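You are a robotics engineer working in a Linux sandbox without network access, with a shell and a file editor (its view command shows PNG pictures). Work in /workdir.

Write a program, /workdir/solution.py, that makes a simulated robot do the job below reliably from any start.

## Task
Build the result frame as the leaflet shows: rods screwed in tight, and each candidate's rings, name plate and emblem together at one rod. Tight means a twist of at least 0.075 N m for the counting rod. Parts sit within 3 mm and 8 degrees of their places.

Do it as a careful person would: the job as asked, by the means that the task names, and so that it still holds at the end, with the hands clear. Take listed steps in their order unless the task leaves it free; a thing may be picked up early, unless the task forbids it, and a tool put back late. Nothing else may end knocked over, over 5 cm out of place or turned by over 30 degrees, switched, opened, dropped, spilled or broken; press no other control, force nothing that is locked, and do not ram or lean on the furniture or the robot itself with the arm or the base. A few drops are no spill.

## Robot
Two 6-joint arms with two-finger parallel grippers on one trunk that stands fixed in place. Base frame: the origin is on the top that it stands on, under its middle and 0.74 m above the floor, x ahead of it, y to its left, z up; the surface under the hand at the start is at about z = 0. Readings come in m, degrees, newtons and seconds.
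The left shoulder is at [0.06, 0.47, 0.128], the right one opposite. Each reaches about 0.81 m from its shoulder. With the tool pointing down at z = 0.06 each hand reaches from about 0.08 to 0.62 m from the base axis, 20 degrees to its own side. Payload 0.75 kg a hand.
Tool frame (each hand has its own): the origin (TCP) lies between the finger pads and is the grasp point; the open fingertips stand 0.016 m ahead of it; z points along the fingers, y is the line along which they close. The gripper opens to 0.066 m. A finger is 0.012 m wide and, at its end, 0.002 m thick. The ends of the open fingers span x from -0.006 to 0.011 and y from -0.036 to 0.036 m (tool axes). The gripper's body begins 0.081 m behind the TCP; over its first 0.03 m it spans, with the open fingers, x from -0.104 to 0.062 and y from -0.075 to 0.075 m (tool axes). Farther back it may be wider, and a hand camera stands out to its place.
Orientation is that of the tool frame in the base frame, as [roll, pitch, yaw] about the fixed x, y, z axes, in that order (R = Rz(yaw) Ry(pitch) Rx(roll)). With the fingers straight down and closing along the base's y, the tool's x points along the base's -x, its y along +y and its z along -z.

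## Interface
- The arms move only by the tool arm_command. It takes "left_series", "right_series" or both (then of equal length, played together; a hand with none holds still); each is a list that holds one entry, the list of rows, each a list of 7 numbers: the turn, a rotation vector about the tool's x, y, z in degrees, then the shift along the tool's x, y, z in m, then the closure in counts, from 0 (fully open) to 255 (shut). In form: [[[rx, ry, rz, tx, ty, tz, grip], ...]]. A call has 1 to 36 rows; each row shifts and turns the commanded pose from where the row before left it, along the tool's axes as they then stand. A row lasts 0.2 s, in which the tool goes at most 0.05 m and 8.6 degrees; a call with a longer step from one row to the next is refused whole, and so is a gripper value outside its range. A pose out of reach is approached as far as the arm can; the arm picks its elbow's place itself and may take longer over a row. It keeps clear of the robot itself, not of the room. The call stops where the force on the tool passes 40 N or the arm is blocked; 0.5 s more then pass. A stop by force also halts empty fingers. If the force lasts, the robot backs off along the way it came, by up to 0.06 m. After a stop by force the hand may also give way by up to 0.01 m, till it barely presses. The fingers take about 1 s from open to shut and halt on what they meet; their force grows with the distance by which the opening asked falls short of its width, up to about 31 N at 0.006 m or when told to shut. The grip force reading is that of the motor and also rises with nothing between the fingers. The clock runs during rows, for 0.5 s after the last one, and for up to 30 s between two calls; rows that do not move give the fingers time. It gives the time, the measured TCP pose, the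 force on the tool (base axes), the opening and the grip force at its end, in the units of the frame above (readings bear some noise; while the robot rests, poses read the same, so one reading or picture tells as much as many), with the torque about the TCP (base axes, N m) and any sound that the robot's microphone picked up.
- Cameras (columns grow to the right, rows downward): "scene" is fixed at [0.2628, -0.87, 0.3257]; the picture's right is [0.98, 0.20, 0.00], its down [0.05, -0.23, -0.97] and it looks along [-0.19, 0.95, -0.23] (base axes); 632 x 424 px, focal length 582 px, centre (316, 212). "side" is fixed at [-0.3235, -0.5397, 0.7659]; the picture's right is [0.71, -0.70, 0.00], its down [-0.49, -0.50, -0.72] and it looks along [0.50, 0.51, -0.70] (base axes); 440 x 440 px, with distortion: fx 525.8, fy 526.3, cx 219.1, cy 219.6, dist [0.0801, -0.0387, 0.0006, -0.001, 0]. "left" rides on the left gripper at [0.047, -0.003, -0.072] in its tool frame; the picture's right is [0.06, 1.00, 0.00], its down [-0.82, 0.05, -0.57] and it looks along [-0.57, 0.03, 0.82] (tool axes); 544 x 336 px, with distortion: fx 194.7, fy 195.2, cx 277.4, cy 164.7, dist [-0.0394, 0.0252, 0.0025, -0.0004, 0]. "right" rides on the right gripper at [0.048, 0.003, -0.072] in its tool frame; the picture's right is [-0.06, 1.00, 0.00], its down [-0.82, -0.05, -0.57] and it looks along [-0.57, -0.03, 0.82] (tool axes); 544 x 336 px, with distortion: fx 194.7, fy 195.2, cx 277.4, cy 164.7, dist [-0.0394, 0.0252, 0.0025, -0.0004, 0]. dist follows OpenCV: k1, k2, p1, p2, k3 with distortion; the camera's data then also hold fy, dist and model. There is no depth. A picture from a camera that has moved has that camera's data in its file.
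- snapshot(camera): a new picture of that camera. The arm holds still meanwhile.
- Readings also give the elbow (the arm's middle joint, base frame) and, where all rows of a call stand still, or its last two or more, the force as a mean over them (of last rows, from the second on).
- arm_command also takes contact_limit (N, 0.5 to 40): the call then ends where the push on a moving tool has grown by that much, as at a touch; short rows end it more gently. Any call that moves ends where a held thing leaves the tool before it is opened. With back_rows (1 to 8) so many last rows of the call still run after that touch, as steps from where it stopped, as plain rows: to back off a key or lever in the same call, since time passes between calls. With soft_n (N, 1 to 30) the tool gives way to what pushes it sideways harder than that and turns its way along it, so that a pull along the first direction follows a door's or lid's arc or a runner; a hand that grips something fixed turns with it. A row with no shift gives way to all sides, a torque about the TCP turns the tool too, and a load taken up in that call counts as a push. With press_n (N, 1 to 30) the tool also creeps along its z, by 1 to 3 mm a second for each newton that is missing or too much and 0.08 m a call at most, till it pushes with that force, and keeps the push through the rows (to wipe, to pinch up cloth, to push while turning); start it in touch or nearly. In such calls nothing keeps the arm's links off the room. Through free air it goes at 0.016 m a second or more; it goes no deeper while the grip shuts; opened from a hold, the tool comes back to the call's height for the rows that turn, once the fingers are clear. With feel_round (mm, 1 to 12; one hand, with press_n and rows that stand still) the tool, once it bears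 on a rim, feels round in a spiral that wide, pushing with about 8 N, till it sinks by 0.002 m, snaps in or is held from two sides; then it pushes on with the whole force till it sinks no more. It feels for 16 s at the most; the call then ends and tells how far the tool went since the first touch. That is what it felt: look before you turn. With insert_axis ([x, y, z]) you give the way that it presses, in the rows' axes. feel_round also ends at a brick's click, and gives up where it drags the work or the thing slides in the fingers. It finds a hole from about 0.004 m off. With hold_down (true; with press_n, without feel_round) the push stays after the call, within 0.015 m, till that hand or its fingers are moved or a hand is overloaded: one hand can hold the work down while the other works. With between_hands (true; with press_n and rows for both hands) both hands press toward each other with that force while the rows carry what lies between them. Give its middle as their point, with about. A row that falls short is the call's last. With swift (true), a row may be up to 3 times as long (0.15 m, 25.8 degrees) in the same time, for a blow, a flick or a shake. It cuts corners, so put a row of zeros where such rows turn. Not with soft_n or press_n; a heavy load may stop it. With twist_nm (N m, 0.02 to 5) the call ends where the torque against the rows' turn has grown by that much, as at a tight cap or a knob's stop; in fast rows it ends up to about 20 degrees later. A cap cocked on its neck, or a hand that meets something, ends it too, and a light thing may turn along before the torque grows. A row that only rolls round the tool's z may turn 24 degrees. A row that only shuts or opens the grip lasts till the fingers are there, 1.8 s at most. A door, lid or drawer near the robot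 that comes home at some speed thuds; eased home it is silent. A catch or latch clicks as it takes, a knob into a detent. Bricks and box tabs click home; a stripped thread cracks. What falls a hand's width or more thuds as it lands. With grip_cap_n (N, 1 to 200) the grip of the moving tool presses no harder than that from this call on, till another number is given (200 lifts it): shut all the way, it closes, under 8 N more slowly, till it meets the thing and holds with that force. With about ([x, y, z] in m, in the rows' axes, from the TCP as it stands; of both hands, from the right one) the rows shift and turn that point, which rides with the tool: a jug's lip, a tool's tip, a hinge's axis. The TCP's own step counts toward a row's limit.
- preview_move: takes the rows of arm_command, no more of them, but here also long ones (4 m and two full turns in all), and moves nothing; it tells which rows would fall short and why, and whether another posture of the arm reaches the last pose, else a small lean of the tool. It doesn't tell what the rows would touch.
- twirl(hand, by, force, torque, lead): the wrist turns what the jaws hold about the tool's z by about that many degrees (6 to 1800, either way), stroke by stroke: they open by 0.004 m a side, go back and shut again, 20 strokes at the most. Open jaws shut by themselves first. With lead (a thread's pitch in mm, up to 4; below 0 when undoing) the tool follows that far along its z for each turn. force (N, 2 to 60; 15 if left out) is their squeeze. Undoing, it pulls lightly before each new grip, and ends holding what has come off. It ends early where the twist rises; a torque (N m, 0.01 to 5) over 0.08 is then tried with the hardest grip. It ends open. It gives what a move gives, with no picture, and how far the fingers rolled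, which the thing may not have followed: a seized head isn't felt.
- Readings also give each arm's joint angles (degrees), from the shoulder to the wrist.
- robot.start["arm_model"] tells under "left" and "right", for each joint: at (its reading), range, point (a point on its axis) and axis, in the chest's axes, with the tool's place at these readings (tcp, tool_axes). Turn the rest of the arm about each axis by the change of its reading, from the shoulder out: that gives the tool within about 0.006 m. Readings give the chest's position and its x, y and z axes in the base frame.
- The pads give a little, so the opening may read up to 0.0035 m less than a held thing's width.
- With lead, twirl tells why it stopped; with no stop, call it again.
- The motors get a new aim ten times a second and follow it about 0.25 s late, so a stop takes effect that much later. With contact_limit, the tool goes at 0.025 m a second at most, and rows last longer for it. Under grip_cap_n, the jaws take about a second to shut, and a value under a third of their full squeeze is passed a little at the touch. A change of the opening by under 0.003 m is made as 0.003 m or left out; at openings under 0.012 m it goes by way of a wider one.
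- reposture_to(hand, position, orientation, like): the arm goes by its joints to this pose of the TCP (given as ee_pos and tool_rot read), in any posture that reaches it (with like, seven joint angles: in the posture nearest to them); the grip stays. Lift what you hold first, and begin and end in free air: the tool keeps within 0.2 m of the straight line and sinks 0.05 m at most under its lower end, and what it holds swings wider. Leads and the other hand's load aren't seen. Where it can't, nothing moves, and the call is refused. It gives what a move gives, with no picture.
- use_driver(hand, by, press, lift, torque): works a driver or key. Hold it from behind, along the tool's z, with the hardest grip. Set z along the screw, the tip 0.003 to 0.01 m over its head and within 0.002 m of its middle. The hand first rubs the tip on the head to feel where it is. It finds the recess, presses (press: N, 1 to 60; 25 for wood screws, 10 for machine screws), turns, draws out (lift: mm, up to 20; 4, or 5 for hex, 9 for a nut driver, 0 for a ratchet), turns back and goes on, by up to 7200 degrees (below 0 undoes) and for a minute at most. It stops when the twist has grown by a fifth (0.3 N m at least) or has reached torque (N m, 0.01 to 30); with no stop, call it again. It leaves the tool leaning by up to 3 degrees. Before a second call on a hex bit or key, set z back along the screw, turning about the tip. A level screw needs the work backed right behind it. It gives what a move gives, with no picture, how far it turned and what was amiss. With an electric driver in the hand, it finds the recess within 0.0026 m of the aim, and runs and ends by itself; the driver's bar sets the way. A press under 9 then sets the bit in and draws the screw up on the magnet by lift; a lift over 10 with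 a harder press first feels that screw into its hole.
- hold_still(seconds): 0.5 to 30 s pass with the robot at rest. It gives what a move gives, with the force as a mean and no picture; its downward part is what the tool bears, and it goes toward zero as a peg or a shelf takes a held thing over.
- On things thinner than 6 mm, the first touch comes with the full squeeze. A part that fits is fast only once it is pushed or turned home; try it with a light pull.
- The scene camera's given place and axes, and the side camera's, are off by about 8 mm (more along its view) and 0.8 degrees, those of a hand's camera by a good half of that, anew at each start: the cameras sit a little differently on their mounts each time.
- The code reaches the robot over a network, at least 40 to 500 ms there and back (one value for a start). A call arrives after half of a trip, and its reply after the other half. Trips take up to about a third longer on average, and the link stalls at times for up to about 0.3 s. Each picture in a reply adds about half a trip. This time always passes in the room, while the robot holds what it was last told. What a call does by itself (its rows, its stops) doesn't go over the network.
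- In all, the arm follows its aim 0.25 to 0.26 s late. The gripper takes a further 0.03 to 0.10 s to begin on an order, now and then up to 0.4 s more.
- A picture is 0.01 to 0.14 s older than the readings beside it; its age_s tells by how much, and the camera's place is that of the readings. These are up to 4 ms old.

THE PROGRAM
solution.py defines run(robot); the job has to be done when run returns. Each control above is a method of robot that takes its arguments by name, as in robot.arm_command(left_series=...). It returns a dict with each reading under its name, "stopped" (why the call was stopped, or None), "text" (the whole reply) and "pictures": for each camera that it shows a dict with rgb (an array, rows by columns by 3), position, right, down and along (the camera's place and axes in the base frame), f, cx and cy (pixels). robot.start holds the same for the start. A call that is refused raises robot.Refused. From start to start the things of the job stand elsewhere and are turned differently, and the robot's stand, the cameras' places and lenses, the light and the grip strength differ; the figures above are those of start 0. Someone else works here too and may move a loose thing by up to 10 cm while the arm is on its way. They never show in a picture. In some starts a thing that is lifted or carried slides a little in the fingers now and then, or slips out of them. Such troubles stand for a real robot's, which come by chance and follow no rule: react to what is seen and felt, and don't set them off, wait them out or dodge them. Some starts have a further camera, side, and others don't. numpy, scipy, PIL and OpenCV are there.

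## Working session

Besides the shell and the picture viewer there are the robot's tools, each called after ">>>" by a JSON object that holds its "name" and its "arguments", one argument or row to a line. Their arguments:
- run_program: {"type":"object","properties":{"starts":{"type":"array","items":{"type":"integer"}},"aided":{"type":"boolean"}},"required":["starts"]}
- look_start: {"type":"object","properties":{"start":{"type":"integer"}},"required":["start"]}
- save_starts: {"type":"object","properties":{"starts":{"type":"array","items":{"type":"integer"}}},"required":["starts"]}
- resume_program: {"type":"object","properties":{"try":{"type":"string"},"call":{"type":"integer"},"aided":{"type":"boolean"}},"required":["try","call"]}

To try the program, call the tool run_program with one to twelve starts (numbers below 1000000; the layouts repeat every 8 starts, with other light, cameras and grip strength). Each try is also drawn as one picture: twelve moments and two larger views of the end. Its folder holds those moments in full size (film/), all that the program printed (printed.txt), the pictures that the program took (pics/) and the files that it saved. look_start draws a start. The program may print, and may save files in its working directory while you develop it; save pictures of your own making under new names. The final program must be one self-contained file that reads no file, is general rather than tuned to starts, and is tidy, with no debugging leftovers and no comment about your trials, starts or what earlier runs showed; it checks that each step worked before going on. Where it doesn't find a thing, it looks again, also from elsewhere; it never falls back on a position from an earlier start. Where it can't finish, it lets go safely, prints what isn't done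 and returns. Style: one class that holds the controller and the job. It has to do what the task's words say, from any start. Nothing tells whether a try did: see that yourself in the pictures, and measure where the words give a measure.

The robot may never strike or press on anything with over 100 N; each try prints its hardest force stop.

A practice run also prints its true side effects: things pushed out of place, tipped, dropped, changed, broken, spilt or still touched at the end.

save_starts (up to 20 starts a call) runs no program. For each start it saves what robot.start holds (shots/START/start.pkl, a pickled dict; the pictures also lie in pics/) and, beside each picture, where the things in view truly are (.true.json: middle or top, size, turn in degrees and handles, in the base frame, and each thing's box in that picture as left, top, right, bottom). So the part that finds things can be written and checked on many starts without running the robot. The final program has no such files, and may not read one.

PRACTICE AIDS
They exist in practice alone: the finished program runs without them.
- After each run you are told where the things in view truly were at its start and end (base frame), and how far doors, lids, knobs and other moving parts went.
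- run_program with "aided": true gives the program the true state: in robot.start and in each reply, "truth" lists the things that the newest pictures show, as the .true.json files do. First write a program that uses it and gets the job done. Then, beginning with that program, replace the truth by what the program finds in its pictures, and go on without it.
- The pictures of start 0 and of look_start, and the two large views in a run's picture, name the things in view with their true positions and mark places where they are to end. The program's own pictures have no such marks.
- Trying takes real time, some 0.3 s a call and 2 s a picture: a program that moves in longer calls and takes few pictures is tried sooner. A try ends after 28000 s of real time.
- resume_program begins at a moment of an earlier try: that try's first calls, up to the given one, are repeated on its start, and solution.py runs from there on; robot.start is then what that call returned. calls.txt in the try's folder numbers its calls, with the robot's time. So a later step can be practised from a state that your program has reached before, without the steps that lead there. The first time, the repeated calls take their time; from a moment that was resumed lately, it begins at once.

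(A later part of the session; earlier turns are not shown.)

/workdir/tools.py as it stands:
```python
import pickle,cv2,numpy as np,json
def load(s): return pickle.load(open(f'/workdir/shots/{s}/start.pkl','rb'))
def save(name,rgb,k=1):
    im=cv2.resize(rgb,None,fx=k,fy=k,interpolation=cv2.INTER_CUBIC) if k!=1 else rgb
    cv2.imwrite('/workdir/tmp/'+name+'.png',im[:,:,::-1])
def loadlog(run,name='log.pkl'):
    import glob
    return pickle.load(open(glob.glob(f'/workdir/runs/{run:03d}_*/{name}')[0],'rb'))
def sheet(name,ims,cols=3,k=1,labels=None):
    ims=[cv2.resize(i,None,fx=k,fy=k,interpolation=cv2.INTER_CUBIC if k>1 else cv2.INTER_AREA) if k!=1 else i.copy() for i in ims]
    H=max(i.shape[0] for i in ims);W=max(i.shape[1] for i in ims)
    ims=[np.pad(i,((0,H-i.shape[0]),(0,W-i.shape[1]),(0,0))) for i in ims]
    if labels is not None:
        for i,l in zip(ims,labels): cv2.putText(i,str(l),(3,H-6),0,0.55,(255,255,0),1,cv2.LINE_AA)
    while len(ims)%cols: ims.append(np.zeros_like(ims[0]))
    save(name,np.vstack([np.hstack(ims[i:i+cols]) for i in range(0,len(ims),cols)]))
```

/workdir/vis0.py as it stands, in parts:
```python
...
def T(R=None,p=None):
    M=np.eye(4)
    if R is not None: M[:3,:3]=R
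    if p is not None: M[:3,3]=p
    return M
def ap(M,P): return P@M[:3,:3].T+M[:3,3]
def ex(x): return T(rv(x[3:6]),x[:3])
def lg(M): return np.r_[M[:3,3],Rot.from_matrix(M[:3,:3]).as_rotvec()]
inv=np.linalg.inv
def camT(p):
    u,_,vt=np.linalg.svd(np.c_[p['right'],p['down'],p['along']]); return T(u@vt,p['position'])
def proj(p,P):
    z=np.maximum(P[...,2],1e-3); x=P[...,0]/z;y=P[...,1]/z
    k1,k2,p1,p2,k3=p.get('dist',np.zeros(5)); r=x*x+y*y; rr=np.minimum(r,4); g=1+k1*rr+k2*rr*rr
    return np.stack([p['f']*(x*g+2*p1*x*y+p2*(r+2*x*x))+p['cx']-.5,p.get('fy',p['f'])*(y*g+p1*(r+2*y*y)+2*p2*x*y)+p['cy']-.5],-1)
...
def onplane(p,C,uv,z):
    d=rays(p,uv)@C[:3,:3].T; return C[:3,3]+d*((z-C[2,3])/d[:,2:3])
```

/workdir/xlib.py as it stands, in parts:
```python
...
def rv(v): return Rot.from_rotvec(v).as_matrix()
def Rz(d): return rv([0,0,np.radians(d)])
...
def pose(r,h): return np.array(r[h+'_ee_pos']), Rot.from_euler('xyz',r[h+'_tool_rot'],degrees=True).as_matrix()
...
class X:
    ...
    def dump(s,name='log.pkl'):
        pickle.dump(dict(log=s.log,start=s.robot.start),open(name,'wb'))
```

View /workdir/tmp/a.png

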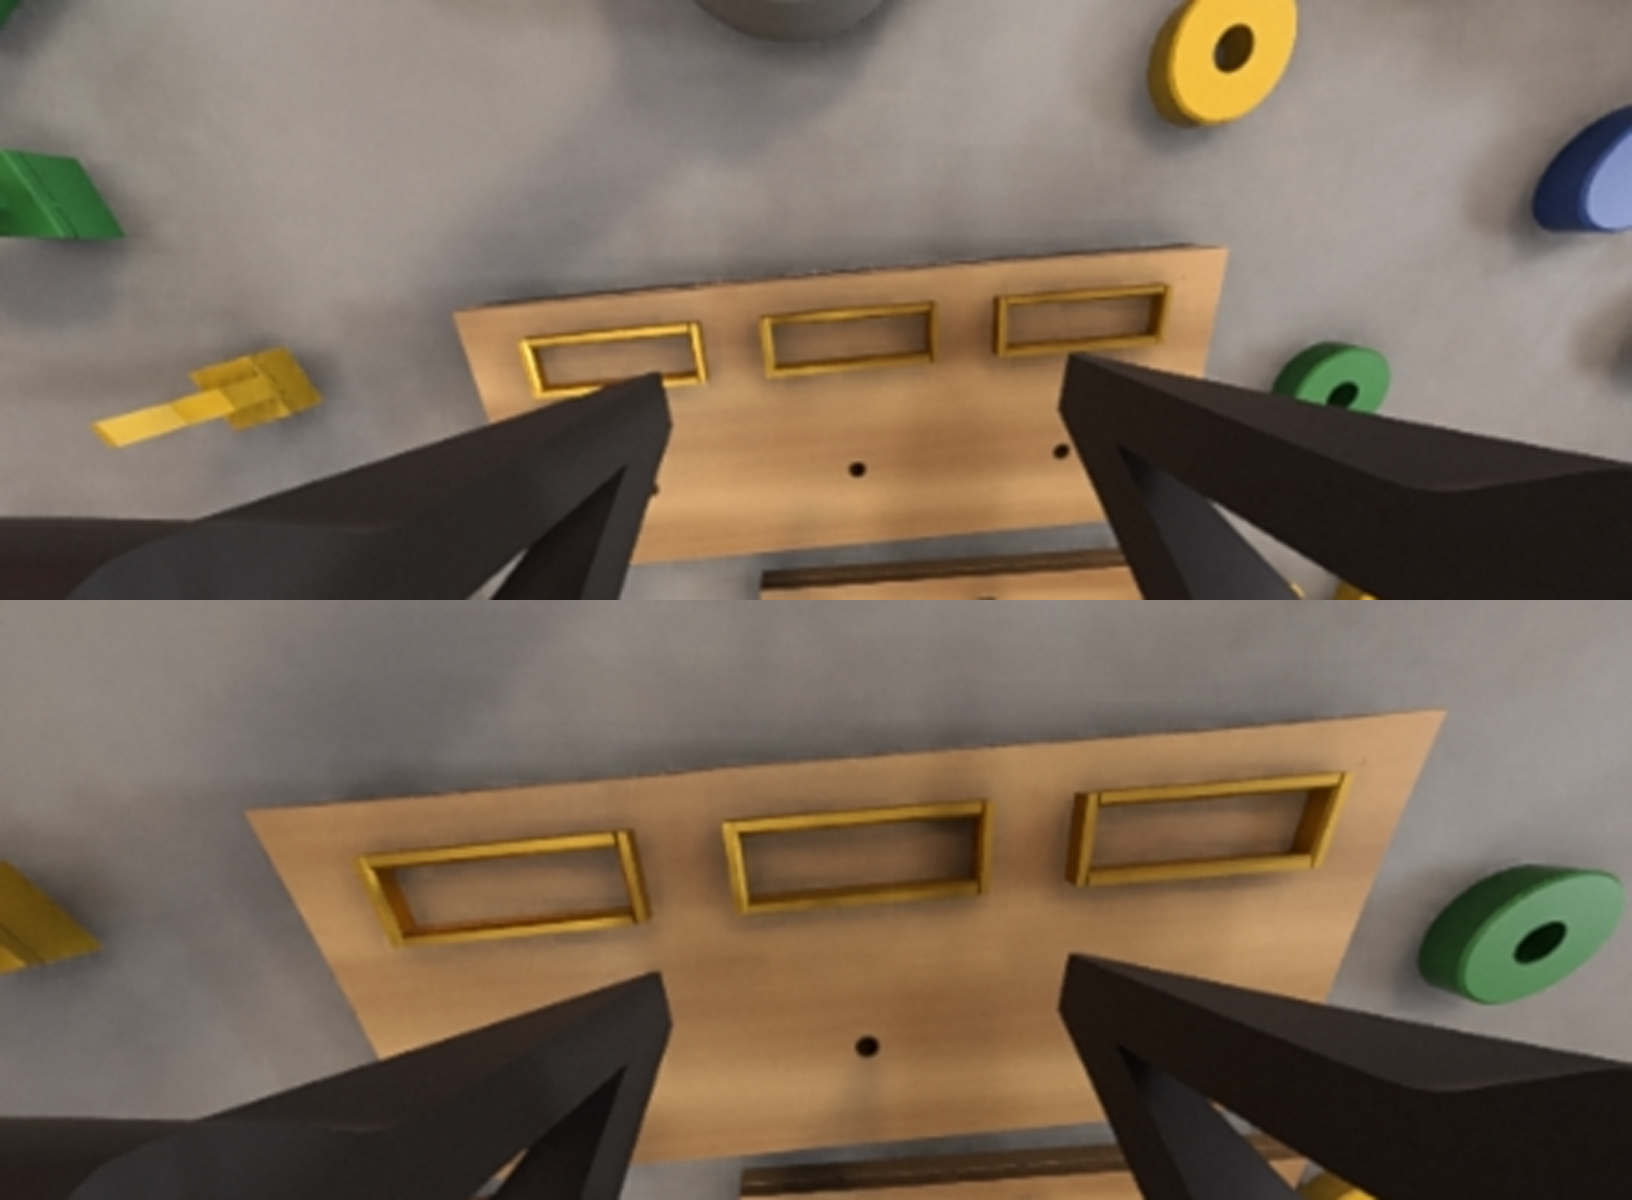

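```bash
cd /workdir; python3 -c "
from tools import *
from vis0 import *
np.set_printoptions(precision=4,suppress=True,linewidth=150)
D=loadlog(4);L=D['log'];S=D['start']
M={h:inv(T(*pose(S,h)[::-1]))@camT(S['pictures'][h]) for h in('left','right')}
print(M['right'][:3,3],M['left'][:3,3])
for i in range(0,41,4):
    l=L[i];h=l['cam'];d=camT(l['pic'])@inv(M[h]);t=T(*pose(l['r'],h)[::-1]); print(i,(d[:3,3]-t[:3,3])*1e3,np.degrees(lg(inv(t)@d)[3:]),(d[:3,3]-l['cmd'][h][0])*1e3,l['pic']['age_s'])
l=L[1];p=l['pic'];C=camT(p)
uv=np.array([[454,312],[1229,247],[520,340],[700,322],[706,380],[762,317],[935,301],[936,360],[768,376],[995,297],[1168,284],[857,469],[1061,451],[1233,48],[1342,395]])/3-.33
print(onplane(p,C,uv[:2],.038),onplane(p,C,uv[2:11],.046),onplane(p,C,uv[11:13],.038),onplane(p,C,uv[13:],.016))
"
```

```text
[ 0.0488  0.004  -0.0711] [ 0.0466 -0.0016 -0.0716]
0 [-0.0497  0.7248  0.1678] [-0.0918  0.0706  0.0243] [ 0.8503 -2.0752 -0.7322] 0.031
4 [ 0.29   -0.4372  0.2131] [ 0.0633  0.0245 -0.0548] [ 0.69    1.5628 -6.3869] 0.037
8 [ 0.1102  0.1894 -0.588 ] [ 0.0509 -0.262  -0.0222] [ 1.0102  2.6894 -2.788 ] 0.03
12 [-0.3567  0.494   0.1682] [ 0.0339 -0.246   0.0588] [-1.7567  2.694  -5.1318] 0.038
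16 [-0.229  -0.0612 -0.1734] [ 0.0168 -0.0613 -0.0439] [-0.029   3.4388 -2.5734] 0.047
20 [ 0.1804  0.2465 -0.1708] [-0.0409 -0.0474  0.0474] [3.0804 0.8465 3.5292] 0.033
24 [-0.173   0.4435 -0.0555] [ 0.0063 -0.1574 -0.2774] [-1.973  -0.3565 -2.9555] 0.026
28 [-0.3316 -0.214   0.1259] [ 0.0626  0.0458 -0.1303] [0.0684 2.386  1.2259] 0.049
32 [-0.2848 -0.6686 -0.8078] [ 0.0461 -0.0662 -0.1155] [ 2.1152 -1.5686  4.8922] 0.038
36 [ 0.2912  0.3046 -0.537 ] [ 0.1166  0.0549 -0.1736] [ 0.8912 -3.1954  4.963 ] 0.049
40 [-0.0814 -0.4251  0.1352] [ 0.1914 -0.0362 -0.1402] [0.8186 2.9749 1.7352] 0.032
[[ 0.1376 -0.1267  0.038 ]
 [ 0.1352  0.1312  0.038 ]] [[ 0.1469 -0.1029  0.046 ]
 [ 0.1458 -0.0417  0.046 ]
 [ 0.1656 -0.0432  0.046 ]
 [ 0.1457 -0.0212  0.046 ]
 [ 0.1445  0.035   0.046 ]
 [ 0.1641  0.0357  0.046 ]
 [ 0.1657 -0.0217  0.046 ]
 [ 0.1445  0.0543  0.046 ]
 [ 0.1439  0.1095  0.046 ]] [[0.2083 0.007  0.038 ]
 [0.2059 0.0857 0.038 ]] [[0.081  0.1304 0.016 ]
 [0.1994 0.2068 0.016 ]]
```

```bash
cd /workdir; cat > ba.py <<'E'
from tools import *
from vis0 import *
import scipy.sparse as sp
np.set_printoptions(precision=4,suppress=True,linewidth=170)
def box_edges(lo,hi,bottom=True):
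    x0,y0,z0=lo;x1,y1,z1=hi;c=[(x0,y0),(x1,y0),(x1,y1),(x0,y1)];E=[]
    for i in range(4):
        a,b=c[i],c[(i+1)%4]; E.append([(*a,z1),(*b,z1)]); E.append([(*a,z0),(*a,z1)])
        if bottom:E.append([(*a,z0),(*b,z0)])
    return E
def circ(x,y,z,r,n=16):
    a=np.linspace(0,2*np.pi,n+1); r=r*2/(1+np.cos(np.pi/n)); P=np.c_[x+r*np.cos(a),y+r*np.sin(a),0*a+z]; return [[P[i],P[i+1]] for i in range(n)]
def model(kind,d):
    E=[];B=[]
    if kind=='base':
        E+=box_edges((-d['bw'],-.14,d['bz']),(d['bw'],.14,.038));B.append(((-d['bw'],-.14,0),(d['bw'],.14,.038)))
        for k in(-1,0,1):
            y=k*d['sp'];x=d['px']
            E+=box_edges((x-d['ox'],y-d['oy'],.038),(x+d['ox'],y+d['oy'],d['pz']))
            E+=box_edges((x-d['ix'],y-d['iy'],.038),(x+d['ix'],y+d['iy'],d['pz']))
            for s in(-1,1):
                a,b=sorted((s*d['ix'],s*d['ox']));B.append(((x+a,y-d['oy'],.038),(x+b,y+d['oy'],d['pz'])))
                a,b=sorted((s*d['iy'],s*d['oy']));B.append(((x-d['ox'],y+a,.038),(x+d['ox'],y+b,d['pz'])))
            E+=circ(d['hx'],k*d['hsp'],.038,d['hr'],8)
    if kind=='ring':
        E+=circ(0,0,.016,d['rr'])+circ(0,0,.016,d['rh'],8); B.append(((-.015,-.015,0),(.015,.015,.016)))
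    if kind=='bar':
        E+=box_edges((-d['aw'],-d['al'],0),(d['aw'],d['al'],d['ah']));B.append(((-d['aw'],-d['al'],0),(d['aw'],d['al'],d['ah'])))
        for k in(-1,0,1):
            b=((-d['gw'],k*d['gsp']-d['gl'],d['ah']),(d['gw'],k*d['gsp']+d['gl'],d['gh']));E+=box_edges(*b,False);B.append(b)
    if kind=='rack':
        b=((-d['kw'],-d['kl'],0),(d['kw'],d['kl'],d['kh']));E+=box_edges(*b);B.append(b)
        for k in(-1,0,1): E+=circ(0,k*d['ksp'],d['top'],d['tr'],8)
    if kind=='plate':
        b=((-.007,-.028,0),(.007,.028,.03));E+=box_edges(*b);B.append(b)
    return np.array(E,float),np.array(B,float)
def hidden(o,P,B):
    d=P-o; out=np.zeros(len(P),bool)
    with np.errstate(all='ignore'):
        for lo,hi in B:
            a=(lo+2e-4-o)/d;b=(hi-2e-4-o)/d; t0=np.minimum(a,b).max(1);t1=np.maximum(a,b).min(1); out|=(t0<t1)&(t0<1)&(t1>0)
    return out
def samples(pic,C,objs,d,mask,gap=4):
    S=[];mods=[model(k,d) for k,_ in objs]
    for j,((k,M),(E,B)) in enumerate(zip(objs,mods)):
        Q=ap(inv(C)@M,E.reshape(-1,3)).reshape(-1,2,3)
        ln=np.linalg.norm(np.cross(Q[:,0],Q[:,1]),axis=1)/np.linalg.norm(Q,axis=2).prod(1)*pic['f']
        n=np.clip(np.round(ln/gap),0,60).astype(int); n[(n==0)&(ln>1.5)]=1
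        e=np.repeat(np.arange(len(E)),n)
        if not len(e): continue
        t=np.concatenate([(np.arange(m)+.5)/m for m in n if m])
        P=ap(M,E[e,0]+t[:,None]*(E[e,1]-E[e,0]));Pc=ap(inv(C),P);uv=proj(pic,Pc)
        ok=(Pc[:,2]>.02)&(uv[:,0]>4)&(uv[:,0]<539)&(uv[:,1]>4)&(uv[:,1]<331)&(np.linalg.norm(Pc,axis=1)<.42)
        ok[ok]&=~mask[uv[ok,1].astype(int),uv[ok,0].astype(int)]
        for (k2,M2),(E2,B2) in zip(objs,mods):
            if k2!='ring' or M2 is M: ok[ok]&=~hidden(ap(inv(M2),C[:3,3]),ap(inv(M2),P[ok]),B2)
        tg=proj(pic,Pc+1e-3*(Q[e,1]-Q[e,0]))-uv; tg/=np.linalg.norm(tg,axis=1)[:,None]+1e-12
        S.append(np.c_[np.full(len(e),j),e,t,uv,-tg[:,1],tg[:,0]][ok])
    return np.vstack(S)
def search(img,S,R):
    uv=S[:,3:5];n=S[:,5:7];s=np.arange(-R-1,R+1.01,.25);tg=np.c_[n[:,1],-n[:,0]]
    pr=0
    for k in(-1,0,1):
        q=(uv+k*tg*.8)[:,None]+s[None,:,None]*n[:,None]; pr=pr+cv2.remap(img,q[...,0].astype('f4'),q[...,1].astype('f4'),cv2.INTER_CUBIC)/3
    g=np.linalg.norm(pr[:,4:]-pr[:,:-4],axis=2);s=s[2:-2]
    pk=np.zeros_like(g,bool);pk[:,1:-1]=(g[:,1:-1]>=g[:,2:])&(g[:,1:-1]>g[:,:-2])
    sc=pk*np.minimum(g,25)*np.exp(-(s/R)**2);i=np.clip(sc.argmax(1),1,len(s)-2);r=np.arange(len(i))
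    a,b,c=g[r,i-1],g[r,i],g[r,i+1]; off=s[i]+.25*np.clip(.5*(a-c)/(a-2*b+c-1e-9),-1,1)
    return uv+off[:,None]*n,(sc.max(1)>3)*np.minimum(b/15,1)
def fingermask(L):
    v=np.percentile([l['pic']['rgb'].max(2) for l in L],70,axis=0); return cv2.dilate((v<75).astype('u1'),np.ones((9,9)))>0
def pts(S,objs,d):
    P=np.zeros((len(S),3));c={}
    for j,(k,M) in enumerate(objs):
        m=S[:,0]==j
        if m.any():
            if k not in c:c[k]=model(k,d)[0]
            E=c[k];e=S[m,1].astype(int);P[m]=ap(M,E[e,0]+S[m,2:3]*(E[e,1]-E[e,0]))
    return P
def fitcam(pic,C,objs,d,mask,Rs=(4,3,2,1.5)):
    img=pic['rgb'].astype('f4')
    for R in Rs:
        S=samples(pic,C,objs,d,mask);m,w=search(img,S,R);P=pts(S,objs,d)
        f=lambda x: np.r_[((proj(pic,ap(inv(C@ex(x)),P))-m)*S[:,5:7]).sum(1)*w,x[:3]*200,x[3:]*30]
        o=least_squares(f,np.zeros(6),loss='cauchy',f_scale=R/4,x_scale=[.001]*3+[.01]*3);C=C@ex(o.x)
    return C,np.mean((np.abs(o.fun[:-6])<.5)&(w>0)),len(S)
def draw(pic,C,objs,d,mask,k=2):
    im=cv2.resize(pic['rgb'],None,fx=k,fy=k,interpolation=cv2.INTER_CUBIC)
    for u,v in samples(pic,C,objs,d,mask,2)[:,3:5]: cv2.circle(im,(int((u+.5)*k*16-8),int((v+.5)*k*16-8)),10,(255,0,255),-1,cv2.LINE_AA,4)
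    return im
E
cat > ba1.py <<'E'
from ba import *
D=loadlog(4);L=D['log'][:41]
d=dict(bw=.055,bz=.018,sp=.08,px=-.033,ox=.011,oy=.031,ix=.008,iy=.0285,pz=.046,hx=.024,hsp=.08,hr=.003,rr=.0205,rh=.007)
tr=json.load(open('shots/0/pics/000_side.true.json'))['things']
objs=[({'frame base':'base','vote ring':'ring','name plate':'plate'}[t['name']],T(Rz(t['yaw']+90),[*t['centre'][:2],0])) for t in tr if 'emblem' not in t['name']]
masks={h:fingermask([l for l in L if l['cam']==h]) for h in('left','right')}
Cs=[]
for i,l in enumerate(L):
    pic=l['pic'];C0=camT(pic);mask=masks[l['cam']]
    im=cv2.GaussianBlur(pic['rgb'].astype('f4'),(0,0),1.2)
    ch=im/(im.sum(2,keepdims=True)+30)
    gx=cv2.Sobel(ch,-1,1,0);gy=cv2.Sobel(ch,-1,0,1)
    S=samples(pic,C0,objs,d,mask&False,6);P=pts(S,objs,d)
    def score(x):
        uv=proj(pic,ap(inv(C0@ex(x)),P)).round().astype(int);ok=(uv>=0).all(1)&(uv[:,0]<544)&(uv[:,1]<336);u,v=uv[ok].T
        g=np.linalg.norm(gx[v,u]*S[ok,5:6]+gy[v,u]*S[ok,6:7],axis=1); return (np.minimum(g,.2)*~mask[v,u]).sum()
    rng=np.random.default_rng(0);sg=np.array([.005]*3+[.05]*3);X=rng.normal(size=(3000,6))*sg
    for it in range(6):
        sc=np.array([score(x) for x in X]);b=X[np.argsort(-sc)[:12]];X=np.vstack([b,np.repeat(b,40,0)+rng.normal(size=(480,6))*np.array([.004]*3+[.015]*3)*.7**it])
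    C,q,n=fitcam(pic,C0@ex(b[0]),objs,d,mask);Cs.append(C)
    print(i,round(q,2),n,(C[:3,3]-C0[:3,3])*1e3,np.degrees(lg(C@inv(C0))[3:]).round(1))
pickle.dump((Cs,objs,d,masks),open('tmp/ba1.pkl','wb'))
sheet('a',[draw(L[i]['pic'],Cs[i],objs,d,masks[L[i]['cam']],1.5) for i in(0,2,7,18,29,33)],2)
E
time python3 ba1.py
```

```text
0 0.64 360 [ 1.813  -8.6845 13.9661] [3.6 4.1 1.9]
1 0.54 455 [ 3.3034 -0.7624 16.6061] [1.9 4.4 0.8]
2 0.53 589 [ 6.2217 -0.3499 17.7294] [1.4 5.8 0.1]
3 0.56 381 [ 4.0603 -1.8652 22.3419] [ 1.5  5.6 -0.6]
4 0.64 400 [ 3.0491 11.8727 13.0416] [-2.5  4.  -0.4]
5 0.51 369 [ 7.964  -0.5046  9.3639] [ 4.2  4.  -0.5]
6 0.6 452 [12.9469  7.4198 15.8577] [ 2.5  6.5 -0.8]
7 0.52 392 [-3.9136  4.9657 11.1827] [3.1 1.8 1.9]
8 0.5 409 [-3.7362  3.6102 11.8122] [ 3.5  1.  -0. ]
9 0.59 392 [ 6.598   4.05   11.7065] [ 3.5  3.3 -1.2]
10 0.51 292 [ 2.9102  4.6318 16.2941] [2.  2.9 1.5]
11 0.87 68 [ 0.2004  3.7198 14.3719] [0.3 3.  0.6]
12 0.42 189 [16.8892  1.0213  9.2216] [ 4.7  3.4 -0.1]
13 0.55 247 [-9.3154  3.0978 19.3207] [ 3.7 -0.4  1.4]
14 0.77 60 [-1.894  -1.1392 17.0971] [3.2 2.5 0.8]Traceback (most recent call last):
  File "/workdir/ba1.py", line 20, in <module>
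    C,q,n=fitcam(pic,C0@ex(b[0]),objs,d,mask);Cs.append(C)
          ~~~~~~^^^^^^^^^^^^^^^^^^^^^^^^^^^^^
  File "/workdir/ba.py", line 83, in fitcam
    S=samples(pic,C,objs,d,mask);m,w=search(img,S,R);P=pts(S,objs,d)
                                     ~~~~~~^^^^^^^^^
  File "/workdir/ba.py", line 64, in search
    q=(uv+k*tg*.8)[:,None]+s[None,:,None]*n[:,None]; pr=pr+cv2.remap(img,q[...,0].astype('f4'),q[...,1].astype('f4'),cv2.INTER_CUBIC)/3
                                                           ~~~~~~~~~^^^^^^^^^^^^^^^^^^^^^^^^^^^^^^^^^^^^^^^^^^^^^^^^^^^^^^^^^^^^^^^^^
cv2.error: OpenCV(4.12.0) /io/opencv/modules/imgproc/src/imgwarp.cpp:1703: error: (-215:Assertion failed) !_map1.empty() in function 'remap'


real	0m8.663s
user	0m8.784s
sys	0m0.076s
```

View /workdir/tmp/a.png

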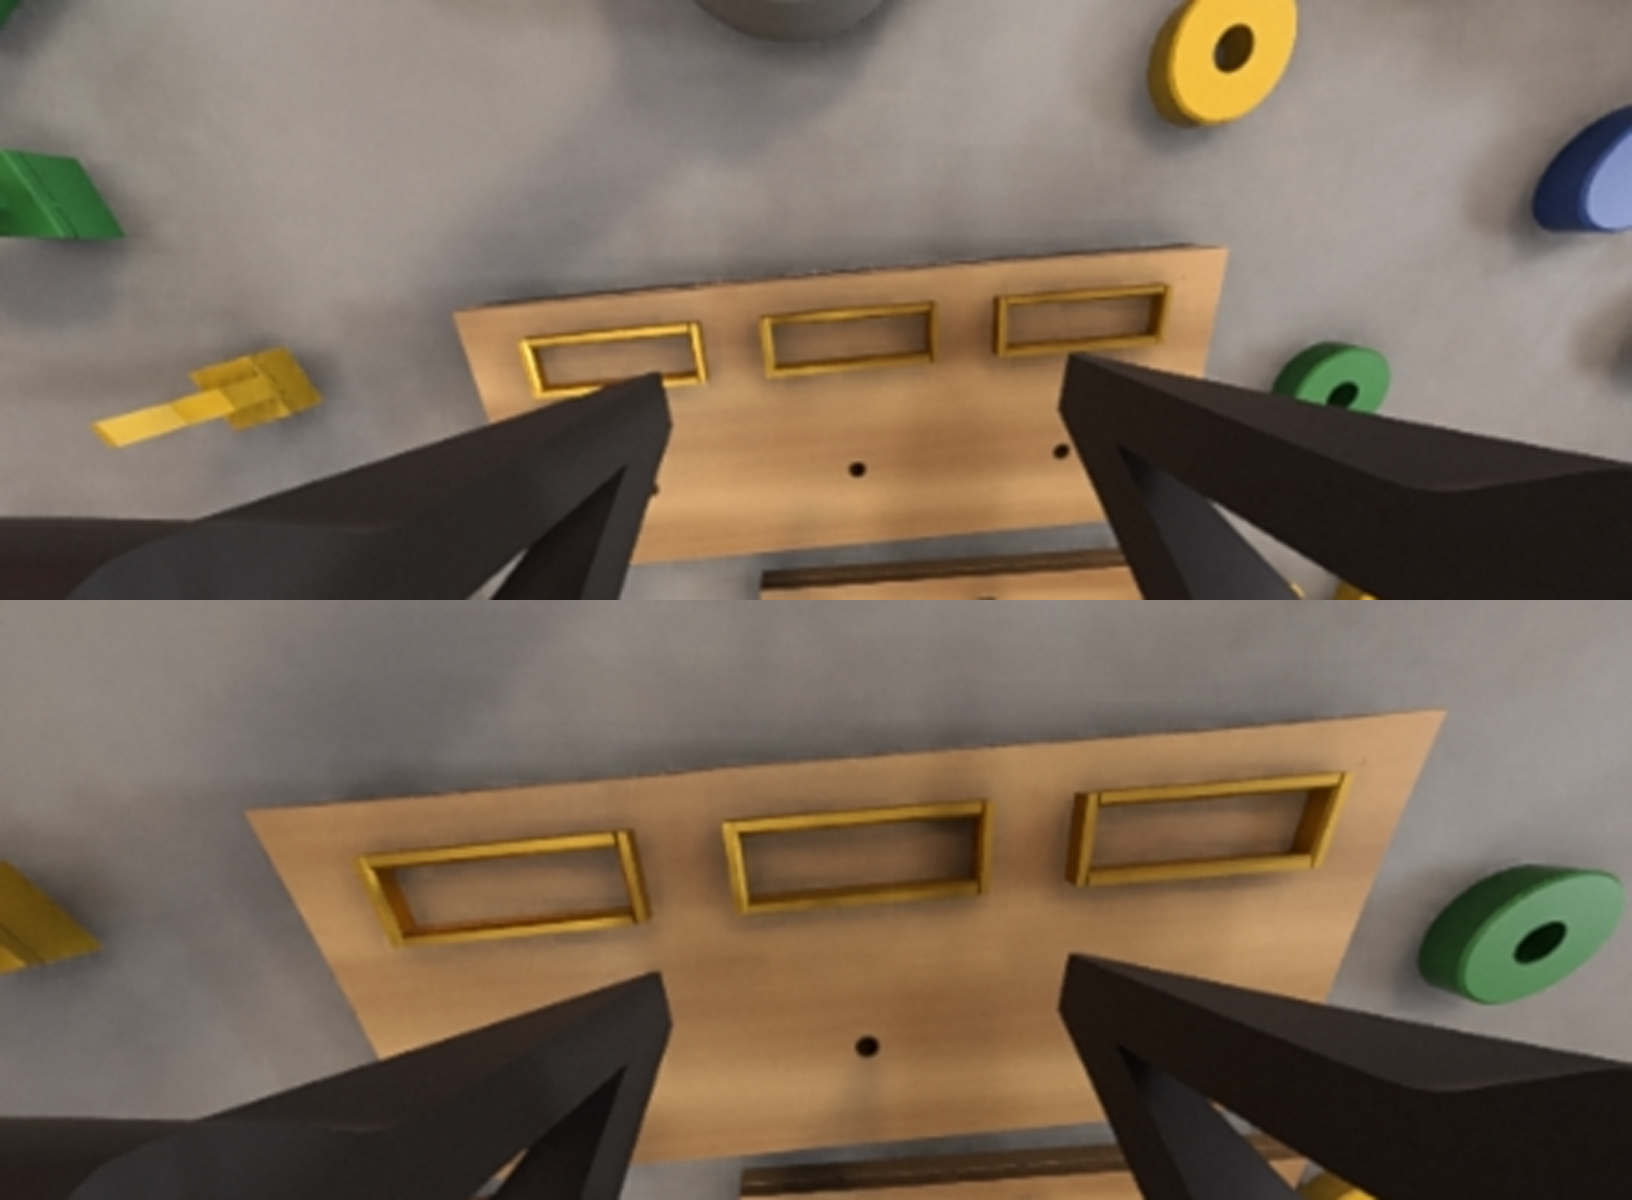

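```bash
cd /workdir; python3 - <<'E'
s=open('ba.py').read()
s=s.replace(".038","d['bt']").replace("S=samples(pic,C,objs,d,mask);m,w","S=samples(pic,C,objs,d,mask)\n        if len(S)<10: return C,0,0\n        m,w")
open('ba.py','w').write(s)
s=open('ba1.py').read()
s=s.replace("bz=.018","bt=.030,bz=.014").replace("pz=.046","pz=.038").replace("sp=.08,","sp=.085,").replace("hsp=.08","hsp=.085").replace("px=-.033","px=-.031").replace("hx=.024","hx=.026")
open('ba1.py','w').write(s)
E
time python3 ba1.py
```

```text
0 0.61 358 [ 9.1459 -8.7469 10.5352] [3.5 5.5 1.9]
1 0.61 447 [18.3697 -8.4022 12.9822] [3.4 7.9 0.9]
2 0.51 564 [21.1716 -1.0026 20.3113] [ 1.  10.8 -0.1]
3 0.48 363 [ 8.7741 -0.7332 15.7048] [ 1.4  6.9 -1.4]
4 0.67 405 [ 4.3541 -5.7464  9.0736] [ 3.1  3.7 -0.1]
5 0.47 355 [6.8315 3.7615 0.3083] [ 4.   3.3 -0.4]
6 0.53 449 [9.4216 3.9861 6.6365] [ 2.7  3.4 -0.1]
7 0.69 392 [6.2596 1.9879 2.192 ] [3.6 4.2 1.5]
8 0.53 403 [10.2449  4.9257  2.6965] [3.5 4.1 0.7]
9 0.58 381 [8.6823 3.6404 5.7894] [ 3.4  2.5 -0.8]
10 0.46 275 [ 7.1542 -8.5367 -5.8452] [5.8 3.6 2. ]
11 0.87 68 [-3.3475  1.0968  8.4526] [1.3 1.7 0.7]
12 0.59 181 [ 4.3388 -2.1606 10.7012] [ 5.  -1.4 -1.9]
13 0.62 238 [ 0.1633 -1.9381 -1.0549] [5.1 2.4 0.8]
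14 0.77 61 [ 3.1101 -1.2663  4.2339] [3.5 3.6 0.8]
15 0 0 [ 1.3542  0.5819 -2.9854] [-0.6  0.4 -1.7]
16 0.42 114 [  1.5727 -14.9501  15.3927] [-1.  -0.1  3.2]
17 0.81 43 [-11.2581   4.0346  -2.4497] [-0.4  2.  -0.9]
18 0.68 276 [-9.3414  8.2701 -0.0542] [2.9 3.8 1.8]
19 0.82 126 [-7.1077 10.5491  1.1956] [4.4 2.5 1.2]
20 0.66 199 [-3.4386 -5.1115  7.2748] [ 3.3  3.4 -0.6]
21 0.71 268 [3.6584 3.9764 4.5133] [ 2.9  4.7 -0.4]
22 0.57 265 [-5.0361 10.7108  3.3119] [ 4.2  2.6 -0.6]
23 0.95 40 [-25.9718   4.8452  28.436 ] [-0.4 -0.9 -3.2]
24 0.68 173 [3.834  6.9593 2.0418] [ 4.1  2.3 -0.4]
25 0.71 263 [3.7857 4.083  6.4431] [2.4 5.1 0.7]
26 0.67 180 [1.6906 3.2322 5.4095] [ 1.4  5.1 -0.4]
27 0.72 381 [5.352  2.9248 1.8108] [3.2 4.7 1.4]
28 0.78 274 [-1.9128 -6.0377  2.6739] [-2.2  0.6 -0.3]
29 0.75 346 [-9.409  -1.1689  0.2424] [-1.5  1.4 -0.2]
30 0.66 361 [-6.9903 -0.3424 -0.0165] [-1.8  1.4 -0. ]
31 0.63 388 [10.6706  6.675  -9.0802] [-3.2  5.5 -0.2]
32 0.58 396 [ 8.1888  1.1148 -6.5818] [-1.9  6.8  0.4]
33 0.53 558 [ 4.2069 -5.3315  5.6546] [-1.4  3.8  0.2]
34 0.61 399 [-3.5555  3.9213  0.6157] [-1.6  1.   0. ]
35 0.58 187 [-9.4535 -3.911   1.5451] [-1.4  0.9  0.8]
36 0.56 194 [-9.4535 -3.2426  0.6905] [-1.6  0.6  1.1]
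37 0.48 324 [-9.9527  0.101   1.4189] [-1.   1.9  0.8]
38 0.66 203 [-7.7025 -6.1016  1.5223] [-1.9 -0.4  0.5]
39 0.72 330 [-3.0647  4.4125 -0.5738] [-1.7  1.4 -0.2]
40 0.71 307 [-1.2891  0.0172 -2.0016] [-1.7  2.8 -0.2]
real	0m21.470s
user	0m21.602s
sys	0m0.060s
```

View /workdir/tmp/a.png

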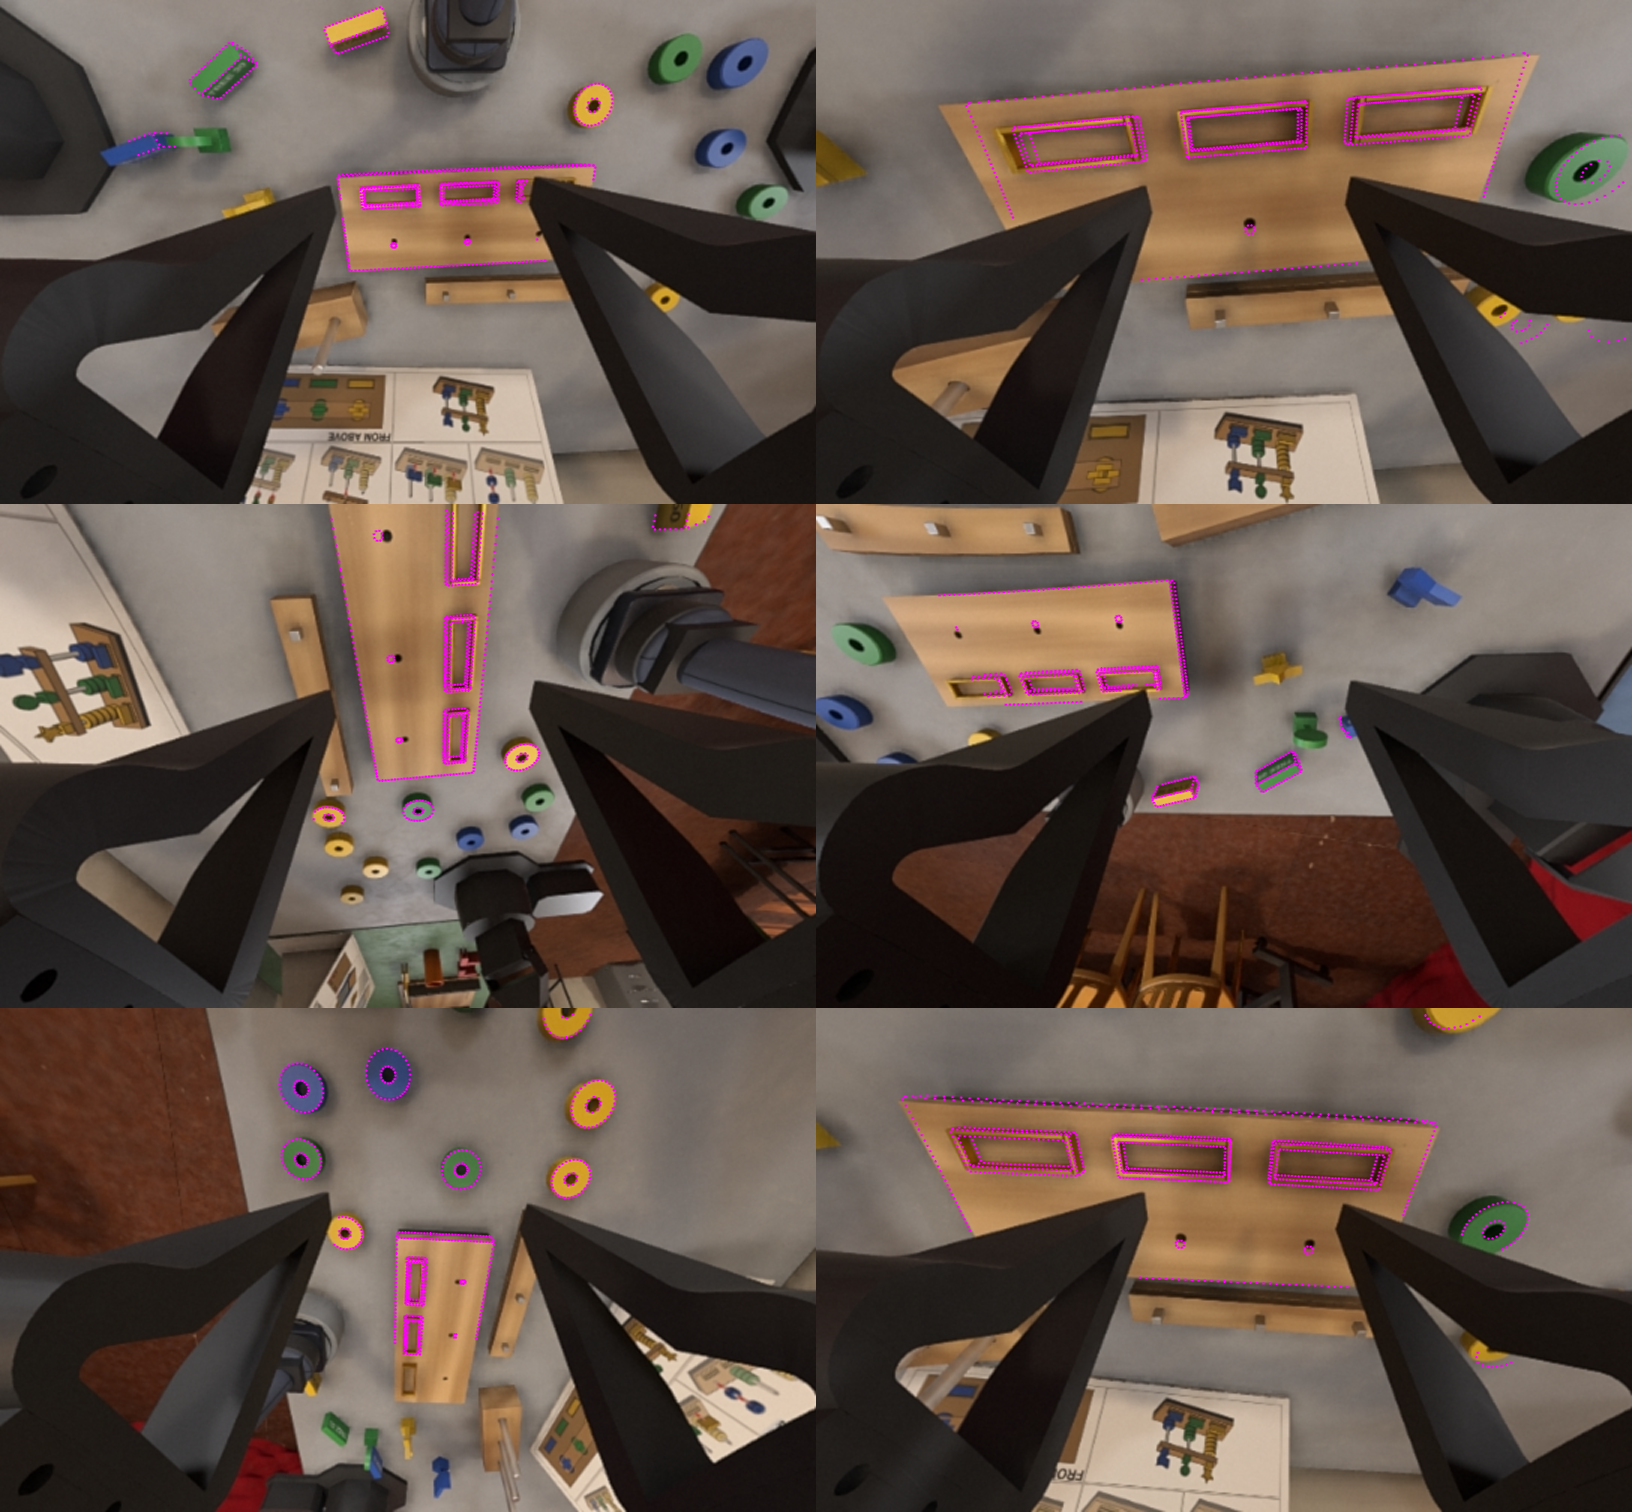

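```bash
cd /workdir; cat >> ba.py <<'E'
def bundle(pics,Cs,objs,d,masks,free,R,C0s=None,fixobj=(),sig=(.003,.012)):
    obs=[]
    for pic,C,mask in zip(pics,Cs,masks):
        S=samples(pic,C,objs,d,mask,3);m,w=search(pic['rgb'].astype('f4'),S,R);obs.append((S,m,w))
    nc=len(Cs)*6;no=len(objs)*3;N=nc+no+len(free);Cs=list(Cs);objs=list(objs);d=dict(d)
    for it in range(3):
        H=np.zeros((N,N));b=np.zeros(N);Q=[]
        for i,(pic,(S,m,w)) in enumerate(zip(pics,obs)):
            res=lambda C,P:((proj(pic,ap(inv(C),P))-m)*S[:,5:7]).sum(1)
            P=pts(S,objs,d);r=res(Cs[i],P);J=np.zeros((len(r),N))
            for k in range(6): J[:,6*i+k]=(res(Cs[i]@ex(np.eye(6)[k]*1e-5),P)-r)/1e-5
            for kk,k in enumerate((0,1,5)):
                rr=(res(Cs[i],pts(S,[(n,M@ex(np.eye(6)[k]*1e-5)) for n,M in objs],d))-r)/1e-5
                J[np.arange(len(r)),nc+3*S[:,0].astype(int)+kk]=rr
            for k,n in enumerate(free): J[:,nc+no+k]=(res(Cs[i],pts(S,objs,{**d,n:d[n]+1e-5}))-r)/1e-5
            W=w/(1+(r/(R/4))**2);H+=J.T@(J*W[:,None]);b-=J.T@(W*r);Q.append(np.mean((abs(r)<.5)&(w>0)))
            if C0s is not None:
                pw=1/np.repeat(sig,3)**2;H[6*i:6*i+6,6*i:6*i+6]+=np.diag(pw);b[6*i:6*i+6]-=pw*lg(inv(C0s[i])@Cs[i])
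        for j,M0 in fixobj:
            pw=1/np.array([.0003,.0003,.005])**2*.3;s=slice(nc+3*j,nc+3*j+3);H[s,s]+=np.diag(pw);b[s]-=pw*lg(inv(M0)@objs[j][1])[[0,1,5]]
        x=np.linalg.solve(H+np.eye(N)*1e2,b)
        Cs=[C@ex(x[6*i:6*i+6]) for i,C in enumerate(Cs)]
        objs=[(n,M@ex(np.array([*x[nc+3*j:nc+3*j+2],0,0,0,x[nc+3*j+2]]))) for j,(n,M) in enumerate(objs)]
        for k,n in enumerate(free): d[n]+=x[nc+no+k]
    return Cs,objs,d,np.array(Q)
def arm_fk(model,q):
    M=np.eye(4);Js=[]
    for a,p,dq in zip(np.array(model['axis']),np.array(model['point']),np.radians(np.array(q)-model['at'])):
        if not a.any(): Js.append((a,p));continue
        a=a/np.linalg.norm(a);Js.append((M[:3,:3]@a,ap(M,p)+[0,0,.128]));R=rv(a*dq);M=M@T(R,p-R@p)
    u,_,vt=np.linalg.svd(np.array(model['tool_axes']).T)
    return T(None,[0,0,.128])@M@T(u@vt,model['tcp']),Js
E
cat > ba2.py <<'E'
from ba import *
D=loadlog(4);L=D['log'][:41];S0=D['start']
Cs,objs,d,masks=pickle.load(open('tmp/ba1.pkl','rb'))
fix=[(j,M) for j,(k,M) in enumerate(objs)]
Mt={h:inv(T(*pose(S0,h)[::-1]))@camT(S0['pictures'][h]) for h in('left','right')}
def design(l):
    h=l['cam'];F,Js=arm_fk(S0['arm_model'][h],l['r'][h+'_joint angles']);C=camT(l['pic']);cols=[]
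    for a,p in Js:
        if a.any(): cols.append(np.r_[C[:3,:3].T@np.cross(a,C[:3,3]-p),C[:3,:3].T@a])
    return np.c_[np.array(cols).T,np.eye(6)]
def kin(Cs,good):
    out=[None]*len(L)
    for h in('left','right'):
        I=[i for i,l in enumerate(L) if l['cam']==h];G=[i for i in I if good[i]]
        A=np.vstack([design(L[i]) for i in G]);y=np.concatenate([lg(inv(camT(L[i]['pic']))@Cs[i]) for i in G]);w=np.tile([1/.002]*3+[1/.007]*3,len(G))
        o=least_squares(lambda x:np.r_[(A@x-y)*w,x/np.array([.05]*6+[.004]*3+[.008]*3)],np.zeros(12),loss='cauchy')
        print(h,np.degrees(o.x[:6]).round(2),(o.x[6:9]*1e3).round(1),np.degrees(o.x[9:]).round(2))
        for i in I: out[i]=camT(L[i]['pic'])@ex(design(L[i])@o.x)
    return out
good=np.ones(41,bool);good[[2,15,16,23,17,12,31,32]]=0
d.update(hx=.020,px=-.033,ox=.0115,oy=.032,ix=.008,iy=.029,aw=.015,al=.105,ah=.018,gw=.004,gl=.004,gsp=.085,gh=.028,kw=.028,kl=.085,kh=.04,ksp=.055,top=.135,tr=.006)
K=kin(Cs,good)
for i,uv,z in((1,[(254,191),(254,197)],.018),(11,[(206,76),(215,118),(497,60)],.018),(15,[(157,90),(328,42),(331,85)],.04),(15,[(244,123),(325,101)],.135)):print(onplane(L[i]['pic'],K[i],uv,z))
for rnd in range(3):
    Cs=list(K)
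    for R in (4,3,2,1.5):
        Cs,objs,d,Q=bundle([l['pic'] for l in L],Cs,objs,d,[masks[l['cam']] for l in L],'bw bt bz sp px ox oy ix iy pz hx hsp hr rr rh'.split() if R<4 else [],R,K,fix) if 0 else (Cs,objs,d,None)
    break
pickle.dump((K,objs,d,masks),open('tmp/ba2.pkl','wb'))
E
python3 - <<'E'
s=open('/workdir/ba.py').read()
s=s.replace("    return np.vstack(S)\ndef search","    return np.vstack(S)\ndef search").replace("def search(img,S,R):\n","def search(img,S,R):\n    if not len(S): return S[:,3:5],S[:,0]\n")
open('/workdir/ba.py','w').write(s)
E
time python3 ba2.py
```

```text
left [-0.25 -0.36  0.52  1.88 -1.09 -0.29] [-5.5  0.3 -2.5] [-0.08  0.02  0.05]
right [-1.3  -0.74  0.53  4.88 -1.59 -2.68] [-6.4  5.1 -0.7] [-0.01  0.19  0.1 ]
[[ 0.2576 -0.0308  0.018 ]
 [ 0.2678 -0.0319  0.018 ]]
[[ 0.2665 -0.0312  0.018 ]
 [ 0.3007 -0.033   0.018 ]
 [ 0.2685  0.1867  0.018 ]]
[[ 0.3    -0.297   0.04  ]
 [ 0.2672 -0.1208  0.04  ]
 [ 0.308  -0.1139  0.04  ]]
[[ 0.3082 -0.2037  0.135 ]
 [ 0.2978 -0.1506  0.135 ]]
real	0m0.395s
user	0m0.524s
sys	0m0.051s
```

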